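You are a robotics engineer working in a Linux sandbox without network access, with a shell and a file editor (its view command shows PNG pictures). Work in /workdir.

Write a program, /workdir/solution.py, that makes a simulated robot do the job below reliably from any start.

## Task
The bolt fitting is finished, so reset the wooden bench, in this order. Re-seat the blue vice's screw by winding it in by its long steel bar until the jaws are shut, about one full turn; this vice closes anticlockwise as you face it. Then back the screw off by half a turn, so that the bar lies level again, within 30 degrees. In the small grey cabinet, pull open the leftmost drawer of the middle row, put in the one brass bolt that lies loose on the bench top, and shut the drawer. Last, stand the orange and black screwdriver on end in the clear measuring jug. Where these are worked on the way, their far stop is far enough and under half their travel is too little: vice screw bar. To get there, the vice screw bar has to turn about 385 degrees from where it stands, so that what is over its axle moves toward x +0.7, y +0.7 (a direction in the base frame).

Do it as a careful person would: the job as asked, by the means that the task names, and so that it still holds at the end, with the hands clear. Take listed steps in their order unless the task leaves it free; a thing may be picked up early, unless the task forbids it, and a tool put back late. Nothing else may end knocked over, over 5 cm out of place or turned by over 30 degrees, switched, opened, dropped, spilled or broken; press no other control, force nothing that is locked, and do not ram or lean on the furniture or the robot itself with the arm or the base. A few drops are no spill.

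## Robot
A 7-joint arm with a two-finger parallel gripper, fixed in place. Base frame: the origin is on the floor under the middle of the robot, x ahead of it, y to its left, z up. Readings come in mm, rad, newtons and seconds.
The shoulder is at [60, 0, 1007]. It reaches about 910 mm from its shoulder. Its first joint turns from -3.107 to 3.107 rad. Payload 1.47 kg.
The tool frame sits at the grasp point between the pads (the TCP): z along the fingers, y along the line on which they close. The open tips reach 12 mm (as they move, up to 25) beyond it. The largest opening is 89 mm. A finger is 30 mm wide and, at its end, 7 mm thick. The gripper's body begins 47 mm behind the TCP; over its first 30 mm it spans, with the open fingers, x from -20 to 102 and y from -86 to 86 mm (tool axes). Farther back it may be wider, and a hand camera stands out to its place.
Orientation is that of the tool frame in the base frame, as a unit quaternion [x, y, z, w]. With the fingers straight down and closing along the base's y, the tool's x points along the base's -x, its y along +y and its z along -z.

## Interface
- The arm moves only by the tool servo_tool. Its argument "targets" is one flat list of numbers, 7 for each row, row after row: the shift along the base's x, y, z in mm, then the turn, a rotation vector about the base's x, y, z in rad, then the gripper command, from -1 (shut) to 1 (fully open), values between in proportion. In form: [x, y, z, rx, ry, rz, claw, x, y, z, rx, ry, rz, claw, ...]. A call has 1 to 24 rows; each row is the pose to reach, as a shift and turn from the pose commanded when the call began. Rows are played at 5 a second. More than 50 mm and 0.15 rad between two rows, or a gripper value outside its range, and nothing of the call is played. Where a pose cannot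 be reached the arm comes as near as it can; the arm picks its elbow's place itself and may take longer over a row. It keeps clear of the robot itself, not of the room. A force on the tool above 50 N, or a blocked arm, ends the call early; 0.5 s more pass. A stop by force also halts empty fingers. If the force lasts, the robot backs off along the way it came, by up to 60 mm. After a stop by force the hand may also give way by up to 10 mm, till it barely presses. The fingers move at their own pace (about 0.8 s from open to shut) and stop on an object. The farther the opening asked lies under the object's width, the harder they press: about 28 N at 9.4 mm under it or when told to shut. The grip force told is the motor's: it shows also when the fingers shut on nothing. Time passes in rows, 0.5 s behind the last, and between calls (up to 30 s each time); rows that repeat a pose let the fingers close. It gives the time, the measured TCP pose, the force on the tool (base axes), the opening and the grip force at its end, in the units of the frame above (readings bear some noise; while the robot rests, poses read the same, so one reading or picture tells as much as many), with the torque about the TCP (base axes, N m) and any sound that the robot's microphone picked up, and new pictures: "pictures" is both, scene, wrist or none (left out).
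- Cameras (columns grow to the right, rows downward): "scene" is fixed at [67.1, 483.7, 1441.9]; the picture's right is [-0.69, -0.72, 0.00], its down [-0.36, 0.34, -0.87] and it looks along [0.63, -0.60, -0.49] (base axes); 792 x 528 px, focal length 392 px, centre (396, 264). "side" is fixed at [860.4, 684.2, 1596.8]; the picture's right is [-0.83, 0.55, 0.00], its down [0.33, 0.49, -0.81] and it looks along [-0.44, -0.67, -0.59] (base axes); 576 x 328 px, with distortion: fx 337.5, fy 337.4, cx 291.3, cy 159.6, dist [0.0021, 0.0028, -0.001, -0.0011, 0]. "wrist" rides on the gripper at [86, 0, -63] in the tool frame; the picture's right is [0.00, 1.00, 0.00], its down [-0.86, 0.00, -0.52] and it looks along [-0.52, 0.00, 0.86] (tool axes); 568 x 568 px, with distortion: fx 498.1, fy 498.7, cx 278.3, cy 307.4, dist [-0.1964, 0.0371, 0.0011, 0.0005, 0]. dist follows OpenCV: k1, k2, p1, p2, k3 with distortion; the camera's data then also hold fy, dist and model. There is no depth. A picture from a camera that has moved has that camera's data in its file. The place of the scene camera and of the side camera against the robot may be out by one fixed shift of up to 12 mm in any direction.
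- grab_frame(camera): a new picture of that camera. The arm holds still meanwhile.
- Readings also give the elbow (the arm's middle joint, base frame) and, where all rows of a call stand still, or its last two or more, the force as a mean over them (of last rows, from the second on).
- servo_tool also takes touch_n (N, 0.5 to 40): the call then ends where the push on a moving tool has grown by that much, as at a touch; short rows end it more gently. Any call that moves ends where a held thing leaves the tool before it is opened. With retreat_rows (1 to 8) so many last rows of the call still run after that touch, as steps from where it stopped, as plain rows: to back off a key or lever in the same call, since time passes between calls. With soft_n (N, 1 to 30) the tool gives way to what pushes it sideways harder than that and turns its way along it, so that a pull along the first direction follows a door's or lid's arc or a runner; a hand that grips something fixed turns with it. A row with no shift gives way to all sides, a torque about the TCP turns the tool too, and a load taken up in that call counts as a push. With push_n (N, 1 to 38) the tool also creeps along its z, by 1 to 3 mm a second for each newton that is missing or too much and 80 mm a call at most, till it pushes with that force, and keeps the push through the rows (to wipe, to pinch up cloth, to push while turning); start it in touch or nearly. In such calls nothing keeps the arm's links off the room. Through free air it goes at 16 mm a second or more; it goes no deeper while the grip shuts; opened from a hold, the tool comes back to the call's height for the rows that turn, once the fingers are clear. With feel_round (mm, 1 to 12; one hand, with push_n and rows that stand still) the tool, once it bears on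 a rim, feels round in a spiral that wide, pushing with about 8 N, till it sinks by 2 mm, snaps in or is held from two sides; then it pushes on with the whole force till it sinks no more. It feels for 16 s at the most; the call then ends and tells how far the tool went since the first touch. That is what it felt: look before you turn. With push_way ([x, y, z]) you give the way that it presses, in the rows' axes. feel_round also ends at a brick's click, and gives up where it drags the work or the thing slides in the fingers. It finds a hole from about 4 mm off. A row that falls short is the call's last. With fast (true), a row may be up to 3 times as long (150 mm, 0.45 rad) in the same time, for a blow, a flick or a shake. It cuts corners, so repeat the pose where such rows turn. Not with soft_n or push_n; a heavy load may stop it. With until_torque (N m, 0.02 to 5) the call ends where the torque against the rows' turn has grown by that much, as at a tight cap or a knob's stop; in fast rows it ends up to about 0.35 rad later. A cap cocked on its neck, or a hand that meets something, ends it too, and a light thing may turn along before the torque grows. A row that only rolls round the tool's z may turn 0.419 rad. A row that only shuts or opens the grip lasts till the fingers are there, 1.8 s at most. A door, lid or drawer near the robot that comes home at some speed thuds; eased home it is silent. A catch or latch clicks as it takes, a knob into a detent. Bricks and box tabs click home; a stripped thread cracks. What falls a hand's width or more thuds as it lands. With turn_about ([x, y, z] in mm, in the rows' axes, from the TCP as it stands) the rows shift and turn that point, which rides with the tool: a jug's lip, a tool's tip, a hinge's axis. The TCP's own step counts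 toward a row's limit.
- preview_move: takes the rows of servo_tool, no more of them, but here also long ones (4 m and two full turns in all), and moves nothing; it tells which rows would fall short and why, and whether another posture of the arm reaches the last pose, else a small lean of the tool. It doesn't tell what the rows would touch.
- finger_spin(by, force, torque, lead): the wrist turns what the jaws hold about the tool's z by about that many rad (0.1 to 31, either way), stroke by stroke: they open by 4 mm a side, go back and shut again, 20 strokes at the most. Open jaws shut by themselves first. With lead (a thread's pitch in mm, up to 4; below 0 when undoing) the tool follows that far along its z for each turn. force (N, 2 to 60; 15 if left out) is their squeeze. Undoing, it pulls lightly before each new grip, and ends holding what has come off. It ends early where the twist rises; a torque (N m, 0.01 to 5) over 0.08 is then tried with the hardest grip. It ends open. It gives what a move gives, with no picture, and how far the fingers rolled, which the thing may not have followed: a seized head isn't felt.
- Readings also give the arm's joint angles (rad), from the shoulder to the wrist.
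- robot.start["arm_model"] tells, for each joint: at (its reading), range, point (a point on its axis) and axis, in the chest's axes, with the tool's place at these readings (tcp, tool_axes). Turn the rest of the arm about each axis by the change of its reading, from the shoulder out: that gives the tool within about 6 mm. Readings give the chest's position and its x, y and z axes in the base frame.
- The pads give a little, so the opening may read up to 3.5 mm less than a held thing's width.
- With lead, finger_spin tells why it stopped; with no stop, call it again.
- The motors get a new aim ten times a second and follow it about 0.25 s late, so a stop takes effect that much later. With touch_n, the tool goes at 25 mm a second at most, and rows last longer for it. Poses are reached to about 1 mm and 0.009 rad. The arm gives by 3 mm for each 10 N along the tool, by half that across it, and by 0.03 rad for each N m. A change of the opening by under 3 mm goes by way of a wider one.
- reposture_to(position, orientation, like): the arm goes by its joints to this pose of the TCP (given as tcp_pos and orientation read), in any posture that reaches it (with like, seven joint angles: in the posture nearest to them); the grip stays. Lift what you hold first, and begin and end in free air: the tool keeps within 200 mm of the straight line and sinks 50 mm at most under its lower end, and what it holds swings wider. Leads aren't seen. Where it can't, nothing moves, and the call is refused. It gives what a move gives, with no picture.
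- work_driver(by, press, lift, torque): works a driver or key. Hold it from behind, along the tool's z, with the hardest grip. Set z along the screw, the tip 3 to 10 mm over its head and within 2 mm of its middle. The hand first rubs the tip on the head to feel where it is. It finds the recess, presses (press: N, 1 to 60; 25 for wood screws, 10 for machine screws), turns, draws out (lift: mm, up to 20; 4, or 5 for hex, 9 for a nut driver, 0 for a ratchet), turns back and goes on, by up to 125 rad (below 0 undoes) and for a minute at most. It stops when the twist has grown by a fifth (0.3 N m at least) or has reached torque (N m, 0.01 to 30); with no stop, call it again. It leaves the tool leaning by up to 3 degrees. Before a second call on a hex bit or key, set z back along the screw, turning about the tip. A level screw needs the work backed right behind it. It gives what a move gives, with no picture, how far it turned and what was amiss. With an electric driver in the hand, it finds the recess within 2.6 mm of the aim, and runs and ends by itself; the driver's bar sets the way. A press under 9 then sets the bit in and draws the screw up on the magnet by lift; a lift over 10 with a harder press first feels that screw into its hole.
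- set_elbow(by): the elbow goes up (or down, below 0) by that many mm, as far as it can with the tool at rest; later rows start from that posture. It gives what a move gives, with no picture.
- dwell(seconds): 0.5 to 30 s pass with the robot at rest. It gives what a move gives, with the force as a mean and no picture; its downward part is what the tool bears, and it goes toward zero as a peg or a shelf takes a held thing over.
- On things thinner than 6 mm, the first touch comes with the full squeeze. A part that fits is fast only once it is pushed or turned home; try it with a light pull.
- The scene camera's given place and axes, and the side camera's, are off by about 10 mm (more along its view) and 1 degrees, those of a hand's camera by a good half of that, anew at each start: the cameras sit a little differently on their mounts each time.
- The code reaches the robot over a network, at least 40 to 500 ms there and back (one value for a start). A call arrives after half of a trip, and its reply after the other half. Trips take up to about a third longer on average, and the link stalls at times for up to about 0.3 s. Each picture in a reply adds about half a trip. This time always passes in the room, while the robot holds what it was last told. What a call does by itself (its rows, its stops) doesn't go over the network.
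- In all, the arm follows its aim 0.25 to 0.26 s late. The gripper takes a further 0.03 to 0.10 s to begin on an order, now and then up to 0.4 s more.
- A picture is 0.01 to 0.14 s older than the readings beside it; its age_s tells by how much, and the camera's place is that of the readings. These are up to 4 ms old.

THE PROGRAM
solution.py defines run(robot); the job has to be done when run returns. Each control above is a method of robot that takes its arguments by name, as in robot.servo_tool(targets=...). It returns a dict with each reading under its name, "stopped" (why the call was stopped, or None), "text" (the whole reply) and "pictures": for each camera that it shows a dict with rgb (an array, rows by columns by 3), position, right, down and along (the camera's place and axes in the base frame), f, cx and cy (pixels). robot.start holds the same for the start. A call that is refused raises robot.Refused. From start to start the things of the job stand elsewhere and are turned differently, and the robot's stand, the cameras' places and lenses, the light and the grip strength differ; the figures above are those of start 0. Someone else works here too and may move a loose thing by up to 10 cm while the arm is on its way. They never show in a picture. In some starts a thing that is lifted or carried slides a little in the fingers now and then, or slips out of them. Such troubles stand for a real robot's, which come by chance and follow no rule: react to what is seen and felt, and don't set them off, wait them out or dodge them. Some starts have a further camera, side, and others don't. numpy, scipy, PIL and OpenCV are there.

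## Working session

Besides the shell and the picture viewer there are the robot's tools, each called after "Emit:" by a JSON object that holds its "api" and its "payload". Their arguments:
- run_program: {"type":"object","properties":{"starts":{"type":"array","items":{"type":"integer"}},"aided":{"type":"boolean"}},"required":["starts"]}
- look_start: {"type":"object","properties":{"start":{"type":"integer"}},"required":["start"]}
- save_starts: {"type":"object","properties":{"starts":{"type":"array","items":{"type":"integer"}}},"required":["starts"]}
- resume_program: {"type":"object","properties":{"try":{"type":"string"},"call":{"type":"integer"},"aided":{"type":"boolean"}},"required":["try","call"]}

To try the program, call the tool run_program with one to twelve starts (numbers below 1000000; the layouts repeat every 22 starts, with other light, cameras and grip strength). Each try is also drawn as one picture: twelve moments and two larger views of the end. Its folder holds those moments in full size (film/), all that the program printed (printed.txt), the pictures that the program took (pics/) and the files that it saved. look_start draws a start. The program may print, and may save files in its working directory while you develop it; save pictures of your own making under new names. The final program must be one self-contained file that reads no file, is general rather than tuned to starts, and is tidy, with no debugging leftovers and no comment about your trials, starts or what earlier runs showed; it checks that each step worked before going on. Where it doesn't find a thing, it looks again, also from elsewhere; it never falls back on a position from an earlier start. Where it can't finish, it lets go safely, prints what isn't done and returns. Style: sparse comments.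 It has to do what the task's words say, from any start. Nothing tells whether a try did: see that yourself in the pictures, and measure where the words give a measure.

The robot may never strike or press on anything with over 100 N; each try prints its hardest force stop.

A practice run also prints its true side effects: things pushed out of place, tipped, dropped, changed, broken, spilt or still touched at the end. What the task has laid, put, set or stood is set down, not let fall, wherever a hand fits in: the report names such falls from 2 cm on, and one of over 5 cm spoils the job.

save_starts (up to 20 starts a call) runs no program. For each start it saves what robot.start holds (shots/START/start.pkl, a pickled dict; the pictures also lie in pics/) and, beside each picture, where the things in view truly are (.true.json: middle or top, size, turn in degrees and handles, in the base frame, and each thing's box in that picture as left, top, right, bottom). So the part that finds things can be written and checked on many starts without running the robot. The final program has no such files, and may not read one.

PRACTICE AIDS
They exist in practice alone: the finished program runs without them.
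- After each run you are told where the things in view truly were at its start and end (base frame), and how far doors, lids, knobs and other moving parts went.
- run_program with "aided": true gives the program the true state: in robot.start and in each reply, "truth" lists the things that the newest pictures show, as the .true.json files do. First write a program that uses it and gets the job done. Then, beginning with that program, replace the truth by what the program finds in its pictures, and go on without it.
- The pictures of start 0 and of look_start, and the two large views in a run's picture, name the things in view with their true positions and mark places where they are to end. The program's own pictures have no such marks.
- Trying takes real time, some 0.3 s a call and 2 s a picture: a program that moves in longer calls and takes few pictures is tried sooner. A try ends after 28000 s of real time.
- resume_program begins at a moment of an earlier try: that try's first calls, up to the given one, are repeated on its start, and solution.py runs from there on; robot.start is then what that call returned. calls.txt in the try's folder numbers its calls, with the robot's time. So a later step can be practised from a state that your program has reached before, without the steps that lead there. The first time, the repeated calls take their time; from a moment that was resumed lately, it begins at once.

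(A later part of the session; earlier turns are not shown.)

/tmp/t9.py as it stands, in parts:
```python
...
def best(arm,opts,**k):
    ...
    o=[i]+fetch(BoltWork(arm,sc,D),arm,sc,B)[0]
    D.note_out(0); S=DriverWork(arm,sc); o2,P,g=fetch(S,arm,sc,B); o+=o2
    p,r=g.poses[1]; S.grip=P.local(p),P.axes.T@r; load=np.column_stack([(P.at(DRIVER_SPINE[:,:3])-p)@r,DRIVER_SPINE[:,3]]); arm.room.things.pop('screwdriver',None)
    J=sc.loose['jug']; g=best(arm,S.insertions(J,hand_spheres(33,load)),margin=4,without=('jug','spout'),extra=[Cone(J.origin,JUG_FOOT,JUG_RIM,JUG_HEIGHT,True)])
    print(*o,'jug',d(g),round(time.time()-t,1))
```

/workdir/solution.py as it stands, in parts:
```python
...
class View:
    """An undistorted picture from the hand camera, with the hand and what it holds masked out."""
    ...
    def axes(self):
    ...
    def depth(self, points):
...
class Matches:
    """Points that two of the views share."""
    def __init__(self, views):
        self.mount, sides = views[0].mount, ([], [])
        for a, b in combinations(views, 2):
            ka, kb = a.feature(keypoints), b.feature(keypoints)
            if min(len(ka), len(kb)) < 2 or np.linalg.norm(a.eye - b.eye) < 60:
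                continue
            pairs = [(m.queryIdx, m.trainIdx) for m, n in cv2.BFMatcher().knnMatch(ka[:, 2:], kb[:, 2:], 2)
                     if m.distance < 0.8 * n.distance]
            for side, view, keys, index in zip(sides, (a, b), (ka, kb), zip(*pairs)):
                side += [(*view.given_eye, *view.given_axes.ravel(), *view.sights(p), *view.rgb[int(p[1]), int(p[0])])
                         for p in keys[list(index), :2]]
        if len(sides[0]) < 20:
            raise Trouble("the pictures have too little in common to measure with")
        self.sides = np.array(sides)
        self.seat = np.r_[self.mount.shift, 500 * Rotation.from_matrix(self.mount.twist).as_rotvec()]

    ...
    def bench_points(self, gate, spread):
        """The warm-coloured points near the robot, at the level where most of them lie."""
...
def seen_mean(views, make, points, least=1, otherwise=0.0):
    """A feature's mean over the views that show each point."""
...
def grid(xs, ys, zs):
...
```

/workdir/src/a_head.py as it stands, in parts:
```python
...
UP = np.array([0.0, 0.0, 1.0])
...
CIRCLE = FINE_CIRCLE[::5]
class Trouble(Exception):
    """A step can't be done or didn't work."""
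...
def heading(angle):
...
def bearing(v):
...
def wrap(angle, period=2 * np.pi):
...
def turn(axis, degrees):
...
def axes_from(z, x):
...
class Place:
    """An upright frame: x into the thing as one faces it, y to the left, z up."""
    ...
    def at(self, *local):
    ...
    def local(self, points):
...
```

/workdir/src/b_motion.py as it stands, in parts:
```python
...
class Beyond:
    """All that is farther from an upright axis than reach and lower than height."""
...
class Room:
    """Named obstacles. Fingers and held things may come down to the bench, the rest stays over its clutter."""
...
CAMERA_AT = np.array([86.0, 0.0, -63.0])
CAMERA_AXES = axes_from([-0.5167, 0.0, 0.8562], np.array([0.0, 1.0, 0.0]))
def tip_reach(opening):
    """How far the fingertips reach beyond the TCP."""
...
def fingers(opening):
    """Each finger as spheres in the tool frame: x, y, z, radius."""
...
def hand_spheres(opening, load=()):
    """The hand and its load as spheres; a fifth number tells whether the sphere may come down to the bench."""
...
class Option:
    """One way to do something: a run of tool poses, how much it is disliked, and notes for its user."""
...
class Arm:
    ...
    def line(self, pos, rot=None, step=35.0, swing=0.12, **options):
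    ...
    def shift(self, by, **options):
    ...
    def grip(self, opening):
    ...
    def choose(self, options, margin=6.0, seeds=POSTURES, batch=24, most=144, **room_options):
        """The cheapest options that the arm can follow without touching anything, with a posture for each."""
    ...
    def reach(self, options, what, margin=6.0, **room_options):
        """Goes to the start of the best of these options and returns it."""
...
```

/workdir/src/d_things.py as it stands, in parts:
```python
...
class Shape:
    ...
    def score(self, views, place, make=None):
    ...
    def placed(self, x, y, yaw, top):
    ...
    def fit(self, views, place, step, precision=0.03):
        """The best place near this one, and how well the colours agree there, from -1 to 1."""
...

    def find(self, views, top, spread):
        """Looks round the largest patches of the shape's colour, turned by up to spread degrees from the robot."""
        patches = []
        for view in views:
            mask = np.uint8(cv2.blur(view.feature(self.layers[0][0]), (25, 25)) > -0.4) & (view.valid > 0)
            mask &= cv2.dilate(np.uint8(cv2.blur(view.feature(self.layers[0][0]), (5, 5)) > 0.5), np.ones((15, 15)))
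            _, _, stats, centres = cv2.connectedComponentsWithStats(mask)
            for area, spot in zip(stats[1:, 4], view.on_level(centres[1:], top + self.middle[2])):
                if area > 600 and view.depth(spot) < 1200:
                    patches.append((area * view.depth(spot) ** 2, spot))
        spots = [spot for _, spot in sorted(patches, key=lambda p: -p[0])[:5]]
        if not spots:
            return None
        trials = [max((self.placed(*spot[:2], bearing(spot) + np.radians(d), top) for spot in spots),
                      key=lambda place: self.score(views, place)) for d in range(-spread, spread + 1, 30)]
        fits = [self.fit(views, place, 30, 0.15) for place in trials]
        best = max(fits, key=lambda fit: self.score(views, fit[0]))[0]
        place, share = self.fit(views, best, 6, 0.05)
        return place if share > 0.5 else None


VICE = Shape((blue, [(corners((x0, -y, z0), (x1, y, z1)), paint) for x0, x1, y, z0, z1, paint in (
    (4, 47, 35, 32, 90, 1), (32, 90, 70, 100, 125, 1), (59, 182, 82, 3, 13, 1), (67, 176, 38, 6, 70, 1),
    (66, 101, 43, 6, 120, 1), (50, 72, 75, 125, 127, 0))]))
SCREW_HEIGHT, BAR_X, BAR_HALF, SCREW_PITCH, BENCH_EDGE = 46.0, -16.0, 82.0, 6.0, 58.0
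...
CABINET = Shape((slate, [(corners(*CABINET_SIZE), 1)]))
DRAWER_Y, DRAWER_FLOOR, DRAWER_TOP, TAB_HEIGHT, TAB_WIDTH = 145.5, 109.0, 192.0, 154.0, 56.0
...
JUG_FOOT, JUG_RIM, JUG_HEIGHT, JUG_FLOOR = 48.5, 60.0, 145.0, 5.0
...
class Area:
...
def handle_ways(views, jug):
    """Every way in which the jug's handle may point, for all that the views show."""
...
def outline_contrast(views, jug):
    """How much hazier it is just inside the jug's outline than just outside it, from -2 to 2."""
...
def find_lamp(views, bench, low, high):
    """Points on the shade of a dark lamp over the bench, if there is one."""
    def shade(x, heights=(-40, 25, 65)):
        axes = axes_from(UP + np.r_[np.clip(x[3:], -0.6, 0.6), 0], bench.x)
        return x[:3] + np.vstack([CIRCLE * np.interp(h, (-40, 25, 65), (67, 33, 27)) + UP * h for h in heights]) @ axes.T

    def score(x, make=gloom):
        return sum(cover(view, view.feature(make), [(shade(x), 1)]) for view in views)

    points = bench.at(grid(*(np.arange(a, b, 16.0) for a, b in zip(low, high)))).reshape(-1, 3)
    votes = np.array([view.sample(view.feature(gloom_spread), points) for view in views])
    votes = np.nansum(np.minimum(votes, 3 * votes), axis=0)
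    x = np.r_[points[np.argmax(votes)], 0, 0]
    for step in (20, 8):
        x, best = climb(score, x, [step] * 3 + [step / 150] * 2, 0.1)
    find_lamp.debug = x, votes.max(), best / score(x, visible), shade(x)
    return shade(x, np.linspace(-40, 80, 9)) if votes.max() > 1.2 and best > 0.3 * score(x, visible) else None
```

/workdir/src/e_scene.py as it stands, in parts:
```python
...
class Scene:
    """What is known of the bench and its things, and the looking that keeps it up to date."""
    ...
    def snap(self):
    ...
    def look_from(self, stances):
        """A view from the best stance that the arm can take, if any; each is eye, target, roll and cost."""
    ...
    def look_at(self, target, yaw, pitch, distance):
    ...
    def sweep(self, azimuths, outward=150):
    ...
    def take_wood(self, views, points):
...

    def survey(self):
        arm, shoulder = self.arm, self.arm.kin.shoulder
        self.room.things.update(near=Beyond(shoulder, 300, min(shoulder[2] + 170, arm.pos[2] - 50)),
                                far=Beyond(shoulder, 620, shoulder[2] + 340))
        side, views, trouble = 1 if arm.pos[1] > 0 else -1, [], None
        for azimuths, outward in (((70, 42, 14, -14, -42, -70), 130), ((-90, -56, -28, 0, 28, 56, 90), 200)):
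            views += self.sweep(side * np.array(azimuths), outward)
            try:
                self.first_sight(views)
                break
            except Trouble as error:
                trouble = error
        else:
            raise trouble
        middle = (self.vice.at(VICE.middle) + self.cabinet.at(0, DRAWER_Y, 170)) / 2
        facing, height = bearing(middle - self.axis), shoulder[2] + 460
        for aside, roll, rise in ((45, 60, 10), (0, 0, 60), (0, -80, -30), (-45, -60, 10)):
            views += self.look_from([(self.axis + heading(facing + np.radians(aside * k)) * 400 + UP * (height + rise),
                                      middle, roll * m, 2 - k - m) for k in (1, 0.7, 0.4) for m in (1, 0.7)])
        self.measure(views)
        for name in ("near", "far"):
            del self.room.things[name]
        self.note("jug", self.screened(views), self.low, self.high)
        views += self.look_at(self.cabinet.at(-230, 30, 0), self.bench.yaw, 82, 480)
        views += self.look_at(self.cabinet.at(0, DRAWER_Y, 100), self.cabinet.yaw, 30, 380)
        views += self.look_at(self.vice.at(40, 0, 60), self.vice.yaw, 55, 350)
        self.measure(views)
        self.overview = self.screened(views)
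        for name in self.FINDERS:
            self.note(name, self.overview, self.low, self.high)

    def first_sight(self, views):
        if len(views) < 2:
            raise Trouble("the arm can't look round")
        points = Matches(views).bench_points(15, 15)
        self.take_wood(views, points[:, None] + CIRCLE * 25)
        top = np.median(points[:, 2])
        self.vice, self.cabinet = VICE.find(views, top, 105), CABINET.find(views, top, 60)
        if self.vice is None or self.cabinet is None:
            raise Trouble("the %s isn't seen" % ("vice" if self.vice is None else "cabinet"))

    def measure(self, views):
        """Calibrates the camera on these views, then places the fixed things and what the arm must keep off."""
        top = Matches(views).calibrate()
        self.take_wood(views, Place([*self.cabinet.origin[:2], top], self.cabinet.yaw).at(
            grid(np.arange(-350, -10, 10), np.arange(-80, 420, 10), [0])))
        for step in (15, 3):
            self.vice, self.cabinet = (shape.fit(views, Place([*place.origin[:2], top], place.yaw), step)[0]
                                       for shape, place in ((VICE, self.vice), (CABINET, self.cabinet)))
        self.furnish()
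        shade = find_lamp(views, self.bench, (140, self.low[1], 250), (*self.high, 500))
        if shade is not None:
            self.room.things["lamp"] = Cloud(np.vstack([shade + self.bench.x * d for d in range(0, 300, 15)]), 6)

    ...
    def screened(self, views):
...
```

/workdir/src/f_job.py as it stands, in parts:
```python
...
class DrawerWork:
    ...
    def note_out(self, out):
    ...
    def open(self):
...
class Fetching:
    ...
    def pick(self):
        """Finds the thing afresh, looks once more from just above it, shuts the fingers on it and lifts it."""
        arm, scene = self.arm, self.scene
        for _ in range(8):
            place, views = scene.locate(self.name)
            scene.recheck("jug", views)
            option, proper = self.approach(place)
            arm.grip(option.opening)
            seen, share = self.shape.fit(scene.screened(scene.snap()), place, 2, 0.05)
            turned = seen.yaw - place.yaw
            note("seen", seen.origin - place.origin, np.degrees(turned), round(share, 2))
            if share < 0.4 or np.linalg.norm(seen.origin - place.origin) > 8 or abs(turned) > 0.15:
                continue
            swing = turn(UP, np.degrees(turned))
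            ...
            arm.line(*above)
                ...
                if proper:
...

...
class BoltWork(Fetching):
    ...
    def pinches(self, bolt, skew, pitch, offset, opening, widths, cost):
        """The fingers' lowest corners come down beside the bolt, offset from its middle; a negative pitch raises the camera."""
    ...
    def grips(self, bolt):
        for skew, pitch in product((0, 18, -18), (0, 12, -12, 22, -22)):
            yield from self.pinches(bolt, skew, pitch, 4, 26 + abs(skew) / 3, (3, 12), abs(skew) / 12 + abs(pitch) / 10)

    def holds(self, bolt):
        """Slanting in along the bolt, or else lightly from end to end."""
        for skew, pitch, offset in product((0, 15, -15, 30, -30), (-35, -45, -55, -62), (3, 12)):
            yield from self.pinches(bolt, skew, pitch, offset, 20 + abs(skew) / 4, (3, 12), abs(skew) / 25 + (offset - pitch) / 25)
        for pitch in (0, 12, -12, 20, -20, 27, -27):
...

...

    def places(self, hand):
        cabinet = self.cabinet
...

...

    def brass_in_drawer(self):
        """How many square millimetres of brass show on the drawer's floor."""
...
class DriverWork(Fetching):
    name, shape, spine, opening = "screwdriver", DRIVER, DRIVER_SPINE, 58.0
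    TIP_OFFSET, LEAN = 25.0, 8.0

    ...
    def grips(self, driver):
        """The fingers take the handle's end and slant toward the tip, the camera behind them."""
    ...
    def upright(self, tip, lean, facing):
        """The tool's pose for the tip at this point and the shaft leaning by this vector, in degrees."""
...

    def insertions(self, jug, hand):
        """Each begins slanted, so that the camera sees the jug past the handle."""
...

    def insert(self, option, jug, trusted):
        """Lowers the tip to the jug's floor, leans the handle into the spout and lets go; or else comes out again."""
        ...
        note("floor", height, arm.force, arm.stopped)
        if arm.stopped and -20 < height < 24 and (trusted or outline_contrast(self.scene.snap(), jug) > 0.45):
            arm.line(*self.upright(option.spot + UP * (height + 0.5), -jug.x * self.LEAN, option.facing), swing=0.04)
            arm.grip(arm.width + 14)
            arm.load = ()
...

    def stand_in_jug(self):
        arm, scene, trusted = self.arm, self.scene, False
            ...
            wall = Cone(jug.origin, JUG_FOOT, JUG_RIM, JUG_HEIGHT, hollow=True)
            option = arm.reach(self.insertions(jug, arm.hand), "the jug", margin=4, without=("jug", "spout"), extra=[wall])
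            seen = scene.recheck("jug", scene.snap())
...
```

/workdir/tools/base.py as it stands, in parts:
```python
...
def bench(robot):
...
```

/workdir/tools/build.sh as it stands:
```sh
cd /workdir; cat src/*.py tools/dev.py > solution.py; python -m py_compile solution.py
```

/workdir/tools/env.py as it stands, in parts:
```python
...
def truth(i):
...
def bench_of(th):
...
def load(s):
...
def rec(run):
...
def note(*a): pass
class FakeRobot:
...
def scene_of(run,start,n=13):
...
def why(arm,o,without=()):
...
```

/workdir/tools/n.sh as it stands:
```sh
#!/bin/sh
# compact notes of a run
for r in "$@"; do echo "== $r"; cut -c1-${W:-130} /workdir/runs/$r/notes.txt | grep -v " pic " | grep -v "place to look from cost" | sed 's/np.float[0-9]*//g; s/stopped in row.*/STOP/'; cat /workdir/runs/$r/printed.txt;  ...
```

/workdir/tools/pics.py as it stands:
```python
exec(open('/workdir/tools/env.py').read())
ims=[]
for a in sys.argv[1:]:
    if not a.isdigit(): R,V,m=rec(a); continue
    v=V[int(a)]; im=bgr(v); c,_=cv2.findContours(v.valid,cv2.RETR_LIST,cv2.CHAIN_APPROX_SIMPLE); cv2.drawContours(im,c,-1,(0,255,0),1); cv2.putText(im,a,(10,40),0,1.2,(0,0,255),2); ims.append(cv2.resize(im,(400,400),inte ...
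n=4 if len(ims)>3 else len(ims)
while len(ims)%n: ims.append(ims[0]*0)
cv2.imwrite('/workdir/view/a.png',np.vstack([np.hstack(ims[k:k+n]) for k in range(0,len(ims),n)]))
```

View /workdir/view/b.png

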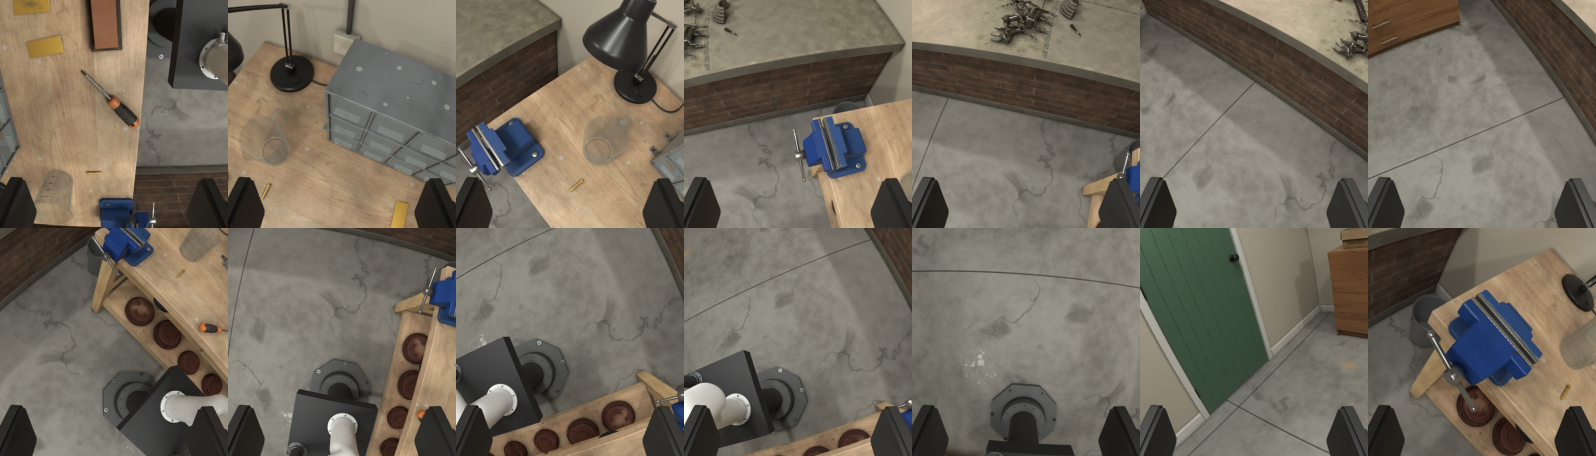

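```bash
cd /workdir; python - <<'E'
p='src/d_things.py'; s=open(p).read()
s=s.replace('''    def find(self, views, top, spread):
        """Looks round the largest patches of the shape's colour, turned by up to spread degrees from the robot."""
''','''    def find(self, views, top, yaws, possible):
        """Looks round the largest patches of the shape's colour that lie at possible spots."""
''')
s=s.replace("if area > 600 and view.depth(spot) < 1200:","if area > 600 and view.depth(spot) < 1200 and possible(spot):")
s=s.replace('''        trials = [max((self.placed(*spot[:2], bearing(spot) + np.radians(d), top) for spot in spots),
                      key=lambda place: self.score(views, place)) for d in range(-spread, spread + 1, 30)]''',
'''        trials = [max((self.placed(*spot[:2], yaw, top) for spot in spots), key=lambda place: self.score(views, place))
                  for yaw in yaws]''')
s=s.replace("return place if share > 0.5 else None\n\n\nVICE","return place if share > 0.5 and possible(place.at(self.middle)) else None\n\n\nVICE")
s=s.replace("    find_lamp.debug = x, votes.max(), best / score(x, visible), shade(x)\n","")
open(p,'w').write(s)
p='src/e_scene.py'; s=open(p).read()
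old=s[s.index('    def survey('):s.index('    def measure(')]
new='''    def survey(self):
        arm, shoulder = self.arm, self.arm.kin.shoulder
        unknown = dict(near=Beyond(shoulder, 300, min(shoulder[2] + 170, arm.pos[2] - 50)),
                       far=Beyond(shoulder, 620, shoulder[2] + 340))
        side, views = 1 if arm.pos[1] > 0 else -1, []
        for azimuths, outward in ((range(87, -88, -29), 130), (range(-105, 106, 30), 200), (range(96, -97, -32), 60)):
            self.room.bench, self.room.things = None, dict(unknown)
            views += self.sweep(side * np.array(azimuths), outward)
            with suppress(Trouble):
                self.first_sight(views)
                views += self.ring()
                self.measure(views)
                break
        else:
            raise Trouble("the bench with the vice and the cabinet can't be made out")
        for name in unknown:
            del self.room.things[name]
        self.note("jug", self.screened(views), self.low, self.high)
        views += self.look_at(self.cabinet.at(-230, 30, 0), self.bench.yaw, 82, 480)
        views += self.look_at(self.cabinet.at(0, DRAWER_Y, 100), self.cabinet.yaw, 30, 380)
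        views += self.look_at(self.vice.at(40, 0, 60), self.vice.yaw, 55, 350)
        self.measure(views)
        self.overview = self.screened(views)
        for name in self.FINDERS:
            self.note(name, self.overview, self.low, self.high)

    def first_sight(self, views):
        """The vice by its colour; then the cabinet, which stands behind the bench's edge with wood before it."""
        def on_bench(spot):
            before = spot * [1, 1, 0] + UP * top + grid(range(-330, -130, 20), range(-150, 151, 30), [0]) @ vice.axes.T
            return vice.local(spot)[0] > BENCH_EDGE + 80 and seen_mean(views, on_wood, before).mean() > 0.2

        points = Matches(views).bench_points(15, 15)
        self.take_wood(views, points[:, None] + CIRCLE * 25)
        top, middle = np.median(points[:, 2]), np.median(points, axis=0)
        vice = VICE.find(views, top, bearing(middle - self.axis) + np.radians(range(-100, 101, 25)),
                         lambda spot: np.linalg.norm(spot - self.arm.kin.shoulder) < 1000)
        cabinet = vice and CABINET.find(views, top, vice.yaw + np.radians([-25, 0, 25]), on_bench)
        if cabinet is None:
            raise Trouble("the vice or the cabinet isn't seen")
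        self.vice, self.cabinet = vice, cabinet

    def ring(self):
        """Views of the middle of the work from round about, with the camera rolled, so as to calibrate it."""
        middle = (self.vice.at(VICE.middle) + self.cabinet.at(0, DRAWER_Y, 170)) / 2
        facing, height, views = bearing(middle - self.axis), self.arm.kin.shoulder[2] + 460, []
        for aside, roll, rise in ((45, 60, 10), (0, 0, 60), (0, -80, -30), (-45, -60, 10)):
            views += self.look_from([(self.axis + heading(facing + np.radians(aside * k)) * 400 + UP * (height + rise),
                                      middle, roll * m, 2 - k - m) for k in (1, 0.7, 0.4) for m in (1, 0.7)])
        return views

'''
s=s.replace(old,new)
s=s.replace('''            self.vice, self.cabinet = (shape.fit(views, Place([*place.origin[:2], top], place.yaw), step)[0]
                                       for shape, place in ((VICE, self.vice), (CABINET, self.cabinet)))
''','''            (self.vice, self.cabinet), shares = zip(*(shape.fit(views, Place([*place.origin[:2], top], place.yaw), step)
                                                      for shape, place in ((VICE, self.vice), (CABINET, self.cabinet))))
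        note("shares", *np.round(shares, 2).astype(str), top)
        if min(shares) < 0.5:
            raise Trouble("the vice or the cabinet doesn't show where it seemed to be")
''')
open(p,'w').write(s)
p='src/c_camera.py'; s=open(p).read()
s=s.replace("        self.mount, sides = views[0].mount, ([], [])\n","        sides = [], []\n").replace("        self.sides = np.array(sides)\n","        self.sides, self.mount = np.array(sides), views[0].mount\n")
open(p,'w').write(s)
E
cat > /tmp/t17.py <<'E'
exec(open('/workdir/tools/env.py').read())
from PIL import Image
for d in sorted(glob.glob('/workdir/runs/01[58]_start*')):
    s=int(d.split('start')[1]); arm=Arm(FakeRobot(s%22),Room()); sc=Scene(arm); vs=[]
    if s==61:
        for f in sorted(glob.glob(d+'/pics/*wrist.png'))[1:7]:
            p=json.load(open(f[:-3]+'json')); p['rgb']=np.array(Image.open(f).convert('RGB')); A=np.column_stack([p[k] for k in ('right','down','along')]); rot=A@CAMERA_AXES.T
            vs.append(View(p,sc.mount,np.array(p['position'])-rot@CAMERA_AT,rot,fingers(88)))
    else:
        R,V,m=rec(d.split('/')[-1]); vs=V[:6]
        for v in vs: v.mount=sc.mount
    B=bench_of(truth(s%22)); t=time.time()
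    try: sc.first_sight(vs); print(s,B.local(sc.vice.origin).round(),round(np.degrees(wrap(sc.vice.yaw-B.yaw))),(B.local(sc.cabinet.origin)-[432,-520,0]).round(),round(time.time()-t))
    except Trouble as e: print(s,e)
E
python /tmp/t17.py; python tools/pics.py 018_start74 23 24 018_start80 21 24
```

```text
45 [ 2.  5. -8.] 1 [14. -4. -8.] 4
50 [ -1.   4. -11.] 0 [  4.   4. -11.] 3
52 [  4.   6. -14.] 0 [  8.   1. -14.] 3
58 [-2.  4. -7.] 0 [ 3.  3. -7.] 3
53 [ 1.  5. -0.] 0 [ 7.  4. -0.] 3
61 [-3. -6. 10.] 0 [-10.  -5.  10.] 3
64 [-2. -2.  9.] 0 [-4.  1.  9.] 2
67 [-10.   7.   4.] 1 [-2. 10.  4.] 3
74 [-3. -9. 20.] 0 [-10.  -5.  20.] 3
80 [  3. -19.  24.] 0 [-19.  -3.  24.] 2
```

View /workdir/view/a.png

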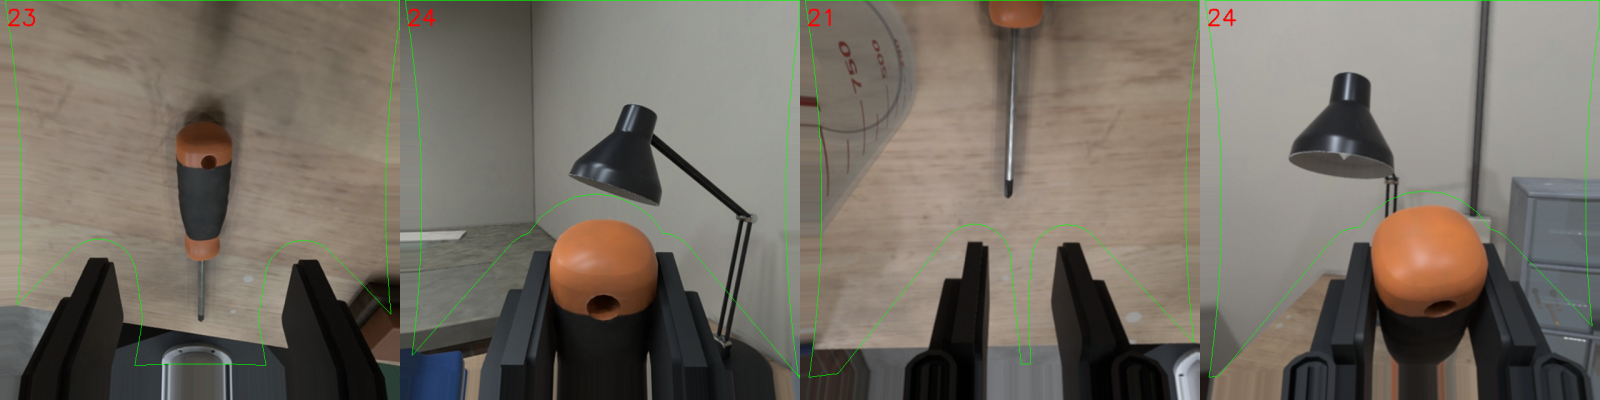

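```bash
cd /workdir; tools/n.sh 018_start64 | sed -n '/pulled/,/over floor/p' | grep -v "find jug" | cut -c1-90; python - <<'E'
p='src/f_job.py'; s=open(p).read()
s=s.replace("if share < 0.4 or","if share < 0.15 or")
old=s[s.index('    def places(self, hand):'):s.index('    def brass_in_drawer(')]
new='''    def places(self, spare):
        """Down into the drawer, with so much room to its front wall."""
        cabinet, load, hand = self.cabinet, self.arm.load, self.arm.hand
        spot = cabinet.at((load[:, 0] + load[:, 3]).max() + spare - self.drawer.out, DRAWER_Y, DRAWER_FLOOR)
        for yaw, pitch in product((0, 8, -8, 16, -16), (0, 7, 14)):
            rot = turn(UP, yaw) @ turn(cabinet.y, -pitch) @ axes_from(-UP, -cabinet.x)
            poses = [(spot + UP * height - rot[:, 2] * tip_reach(6), rot) for height in (125, 25)]
            yield Option(poses, abs(yaw) / 12 + pitch / 12, hand)

    def lay_in_drawer(self):
        arm = self.arm
        for spare in (13, 24, 6):
            above, down = arm.reach(self.places(spare), "the open drawer", margin=3, without=("drawer",)).poses
            if arm.line(down[0] + UP * 15, step=20, touch_n=4):
                arm.line(down[0] - UP * 25, step=4, touch_n=3)
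            height = self.cabinet.local(arm.tip)[2] - DRAWER_FLOOR
            note("over floor", height, arm.force)
            if height < 45:
                arm.shift(UP * 1.5)
                arm.grip(13.0)
                arm.load = ()
            arm.line(*above)
            if not arm.held:
                return
        raise Trouble("the fingers don't get down into the drawer")

'''
s=s.replace(old,new)
old=s[s.index('    def insertions('):s.index('    def insert(')]
new='''    def insertions(self, jug):
        """Each begins with the handle slanting ahead, so that the camera looks down past it at the jug."""
        spot, level = jug.at(-self.TIP_OFFSET, 0, JUG_FLOOR), UP * (JUG_HEIGHT + 22)
        hand = hand_spheres(self.arm.width + self.RELEASE, self.arm.load)
        for aside, (back, first), slant in product((0, 15, -15, 30, -30, 45, -45, 65, -65), ((255, 42), (200, 52)), (0, 15)):
            facing = bearing(jug.origin - self.scene.axis) + np.radians(aside)
            ahead = heading(facing)
            poses = [self.upright(jug.origin + level - ahead * back, ahead * first, facing),
                     self.upright(jug.origin + level - ahead * slant * 1.5, ahead * slant, facing),
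                     self.upright(spot + UP * 12, ahead * 0, facing), self.upright(spot + UP * 4, -jug.x * 3, facing)]
            yield Option(poses, abs(aside) / 40 + slant / 15 + (255 - back) / 100, hand, facing=facing, spot=spot)

'''
s=s.replace(old,new)
s=s.replace("self.insertions(jug, arm.hand)","self.insertions(jug)").replace("TIP_OFFSET, LEAN = 25.0, 8.0","TIP_OFFSET, LEAN, RELEASE = 25.0, 8.5, 26.0").replace("arm.grip(arm.width + 14)","arm.grip(arm.width + self.RELEASE)")
s=s.replace('''        if arm.stopped and -20 < height < 24 and (trusted or outline_contrast(self.scene.snap(), jug) > 0.45):
''','''        if arm.stopped and -20 < height < 24 and (trusted or self.within(jug)):
''')
s=s.replace('''    def stand_in_jug(self):''','''    def within(self, jug):
        contrast = outline_contrast(self.scene.snap(), jug)
        note("within", round(contrast, 2))
        return contrast > 0.45

    def stand_in_jug(self):''')
open(p,'w').write(s)
E
python - <<'E'
s=open('/tmp/t9.py').read()
s=s.replace("S.insertions(J,hand_spheres(33,load))","S.insertions(J)").replace("    J=sc.loose['jug'];","    arm.width,arm.load=33,load; J=sc.loose['jug'];").replace("'jug',d(g),","'jug',d(g),g and g.q.round(1),")
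s=s.replace("    D.note_out(0);","    arm.width=6; W=BoltWork(arm,sc,D)\n    for off in (0,11): arm.load=np.array([(x+off,0,22,6.) for x in (-20,0,20)]); o+=[d(best(arm,W.places(13),margin=3,without=('drawer',)))]\n    arm.load=(); D.note_out(0);")
open('/tmp/t9.py','w').write(s)
E
python /tmp/t9.py 0 1 4 6 8 14 17 20 | cut -c1-190; sh tools/build.sh
```

```text
134/185 pulled 119.0 55.6 [ 0.4 -1.1 -0.2]
144/199 find bolt [376.  470.3 841.8] 0.6 ((1.0), (0.73))
150/204 reach the bolt cost 2.2 3.4 gap 10.8 [ 1.1  0.2 -0.   1.9 -0.4  0.9 -1.8]
151/206 seen [-2.3  1.7  0. ] 0.1 0.7
158/213 bench -1.5 [-0.2  0.2 -0.2]
160/215 held 5.4 [-0.1 -0.3  0.2]
163/219 slipped [356.7 471.8 911.3]
171/226 brass 596.0 608.0
173/229 find bolt [354.5 480.4 841.8] 6.5 ((1.0), (0.72))
178/234 reach the bolt cost 0.0 1.2 gap 12.0 [ 1.   0.3 -0.   1.7  0.   1.2 -2.2]
179/237 seen [-2.1  1.3  0. ] -0.7 0.7
186/242 bench -1.5 [-0.9 -0.3  0.6]
188/244 held 6.1 [-0.6 -1.2  0.4]
193/252 reach the open drawer cost 0.0 0.6 gap 17.0 [ 0.6  0.3  0.   1.3 -0.   1.6 -2.5]
199/262 over floor 22.6 [0.5 0.4 1.2]
0 bolt 0.0/1.0 g12 0.6/1.2 g23 1.2/1.6 g28 screwdriver 0.0/1.7 g19 jug 0.0/0.8 g13 [-0.1 -0.3 -0.   2.1 -0.   0.7  0. ] 1.5
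1 bolt 0.0/0.8 g12 0.6/1.5 g23 1.2/2.0 g28 screwdriver 0.0/0.7 g19 jug NONE None 1.1
4 bolt 0.0/1.0 g12 0.6/1.2 g23 1.2/1.6 g28 screwdriver 0.0/0.6 g18 jug 0.0/0.7 g13 [-0.1 -0.1 -0.   1.9 -0.   0.7  0. ] 1.4
6 bolt NONE hold 2.3/3.9 g6 slide 1.3/2.6 g6 [-78. -78.] 0 0.0/1.1 g12 0.6/1.4 g23 1.2/1.9 g28 screwdriver 0.0/0.7 g19 jug 0.0/1.0 g13 [ 0.2 -0.3 -0.1  2.1 -0.   0.7  0. ] 2.4
8 bolt 0.0/1.0 g12 0.6/1.4 g23 1.2/1.9 g28 screwdriver NONE hold 0.5/1.2 g14 slide 1.9/3.2 g4 [-58. -16.] 45 0.0/0.9 g12 jug 0.0/0.8 g13 [-0.2 -0.4  0.   2.2  0.   0.7 -0. ] 2.7
14 bolt 0.0/1.0 g12 0.6/1.1 g23 1.2/1.5 g28 screwdriver NONE hold 1.3/2.4 g8 slide 2.1/3.1 g9 [-106.  -28.] -45 0.0/0.5 g19 jug 0.0/0.8 g13 [-0.1 -0.5  0.   2.2  0.   0.8 -0. ] 2.9
17 bolt 0.0/1.0 g12 0.6/1.3 g23 1.2/1.7 g28 screwdriver 0.0/1.7 g19 jug 0.0/0.8 g13 [-0.9 -0.4 -0.   2.2 -0.   0.7  0. ] 1.9
20 bolt 0.0/1.0 g12 0.6/0.9 g23 1.2/1.4 g28 screwdriver 0.0/1.6 g19 jug 0.0/0.7 g13 [ 0.9 -0.3 -0.   2.1 -0.   0.7  0. ] 1.6
```

```bash
cd /workdir; python - <<'E'
p='src/f_job.py'; s=open(p).read()
s=s.replace('''        hand = hand_spheres(self.arm.width + self.RELEASE, self.arm.load)
        for aside, (back, first), slant in product((0, 15, -15, 30, -30, 45, -45, 65, -65), ((255, 42), (200, 52)), (0, 15)):
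''','''        hands = {wider: hand_spheres(self.arm.width + wider, self.arm.load) for wider in (26, 12)}
        for aside, (back, first), slant, wider in product((0, 15, -15, 30, -30, 45, -45, 65, -65),
                                                          ((255, 42), (200, 52), (120, 10)), (0, 15), hands):
''')
s=s.replace('''            yield Option(poses, abs(aside) / 40 + slant / 15 + (255 - back) / 100, hand, facing=facing, spot=spot)''',
'''            cost = abs(aside) / 40 + slant / 15 + (255 - back) / 80 + (26 - wider) / 14
            yield Option(poses, cost, hands[wider], facing=facing, spot=spot, wider=wider)''')
s=s.replace("TIP_OFFSET, LEAN, RELEASE = 25.0, 8.5, 26.0","TIP_OFFSET, LEAN = 25.0, 8.5").replace("arm.width + self.RELEASE","arm.width + option.wider")
s=s.replace('''        for skew, pitch in product((0, 18, -18), (0, 12, -12, 22, -22)):''','''        for skew, pitch in product((0, 18, -18), (0, 7, -7, 13, -13)):''')
s=s.replace('''product((0, 15, -15, 30, -30), (-35, -45, -55, -62), (3, 12)):
            yield from self.pinches(bolt, skew, pitch, offset, 20 + abs(skew) / 4, (3, 12), abs(skew) / 25 + (offset - pitch) / 25)''',
'''product((0, 15, -15, 30, -30), (0, 22, -22, -35, -45, -55, -62), (3, 12)):
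            cost = (abs(skew) + offset + abs(pitch)) / 25
            yield from self.pinches(bolt, skew, pitch, offset, 20 + abs(skew) / 4, (3, 12), cost)''')
open(p,'w').write(s)
E
python /tmp/t9.py 1 6 | cut -c1-220; cat > /tmp/t16.py <<'E'
exec(open('/workdir/tools/env.py').read())
arm,sc,V=scene_of('018_start64',20); D=DrawerWork(arm,sc); D.note_out(120); W=BoltWork(arm,sc,D); P=sc.loose['bolt']
print(len(handle_ways(sc.overview,sc.loose['jug'])),len(handle_ways(V[16:17],sc.loose['jug'])))
for o in list(W.grips(P))[:2]: print(why(arm,o))
for o in arm.choose(W.grips(P),7,without=('bolt',))[:3]: print(round(o.cost,2),round(o.total,1),round(o.gap),o.q)
E
python /tmp/t16.py; grep "find jug" runs/018_start64/notes.txt | head -3 | cut -c1-100
```

```text
1 bolt 0.0/0.8 g12 0.6/1.5 g23 1.2/2.0 g28 screwdriver 0.0/0.7 g19 jug 1.0/2.2 g4 [-0.  -0.  -0.   1.8  0.   0.7 -0. ] 1.6
6 bolt NONE hold 2.3/3.9 g6 slide 1.3/2.6 g6 [-78. -78.] 0 0.0/1.1 g12 0.6/1.4 g23 1.2/1.9 g28 screwdriver 0.0/0.7 g19 jug 0.0/1.0 g13 [ 0.2 -0.3 -0.1  2.1 -0.   0.7  0. ] 4.2
2 9
['spout', 17, array([ 92.,   0., -73.,  21.]), 'jug', -27, array([ 92.,   0., -73.,  21.])]
['spout', 41, array([-8., 20., -9.,  7.]), 'spout', 12, array([ -38.,    0., -120.,   18.])]
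0.0 1.0 12 [ 0.98  0.33  0.    1.64  0.    1.17 -2.17]
0.7 1.6 13 [ 1.02  0.28  0.    1.74 -0.12  1.07 -2.07]
1.3 2.2 13 [ 1.07  0.22 -0.    1.83 -0.24  0.99 -1.95]
34/68 find jug [498.5 508.9 843.9] 2.2 [np.float64(1.48)]
52/98 find jug [499.8 510.1 841.8] 2.4 [np.float64(1.6)]
144/199 find jug [501.2 510.2 841.8] 13.8 [np.float64(1.74)]
```

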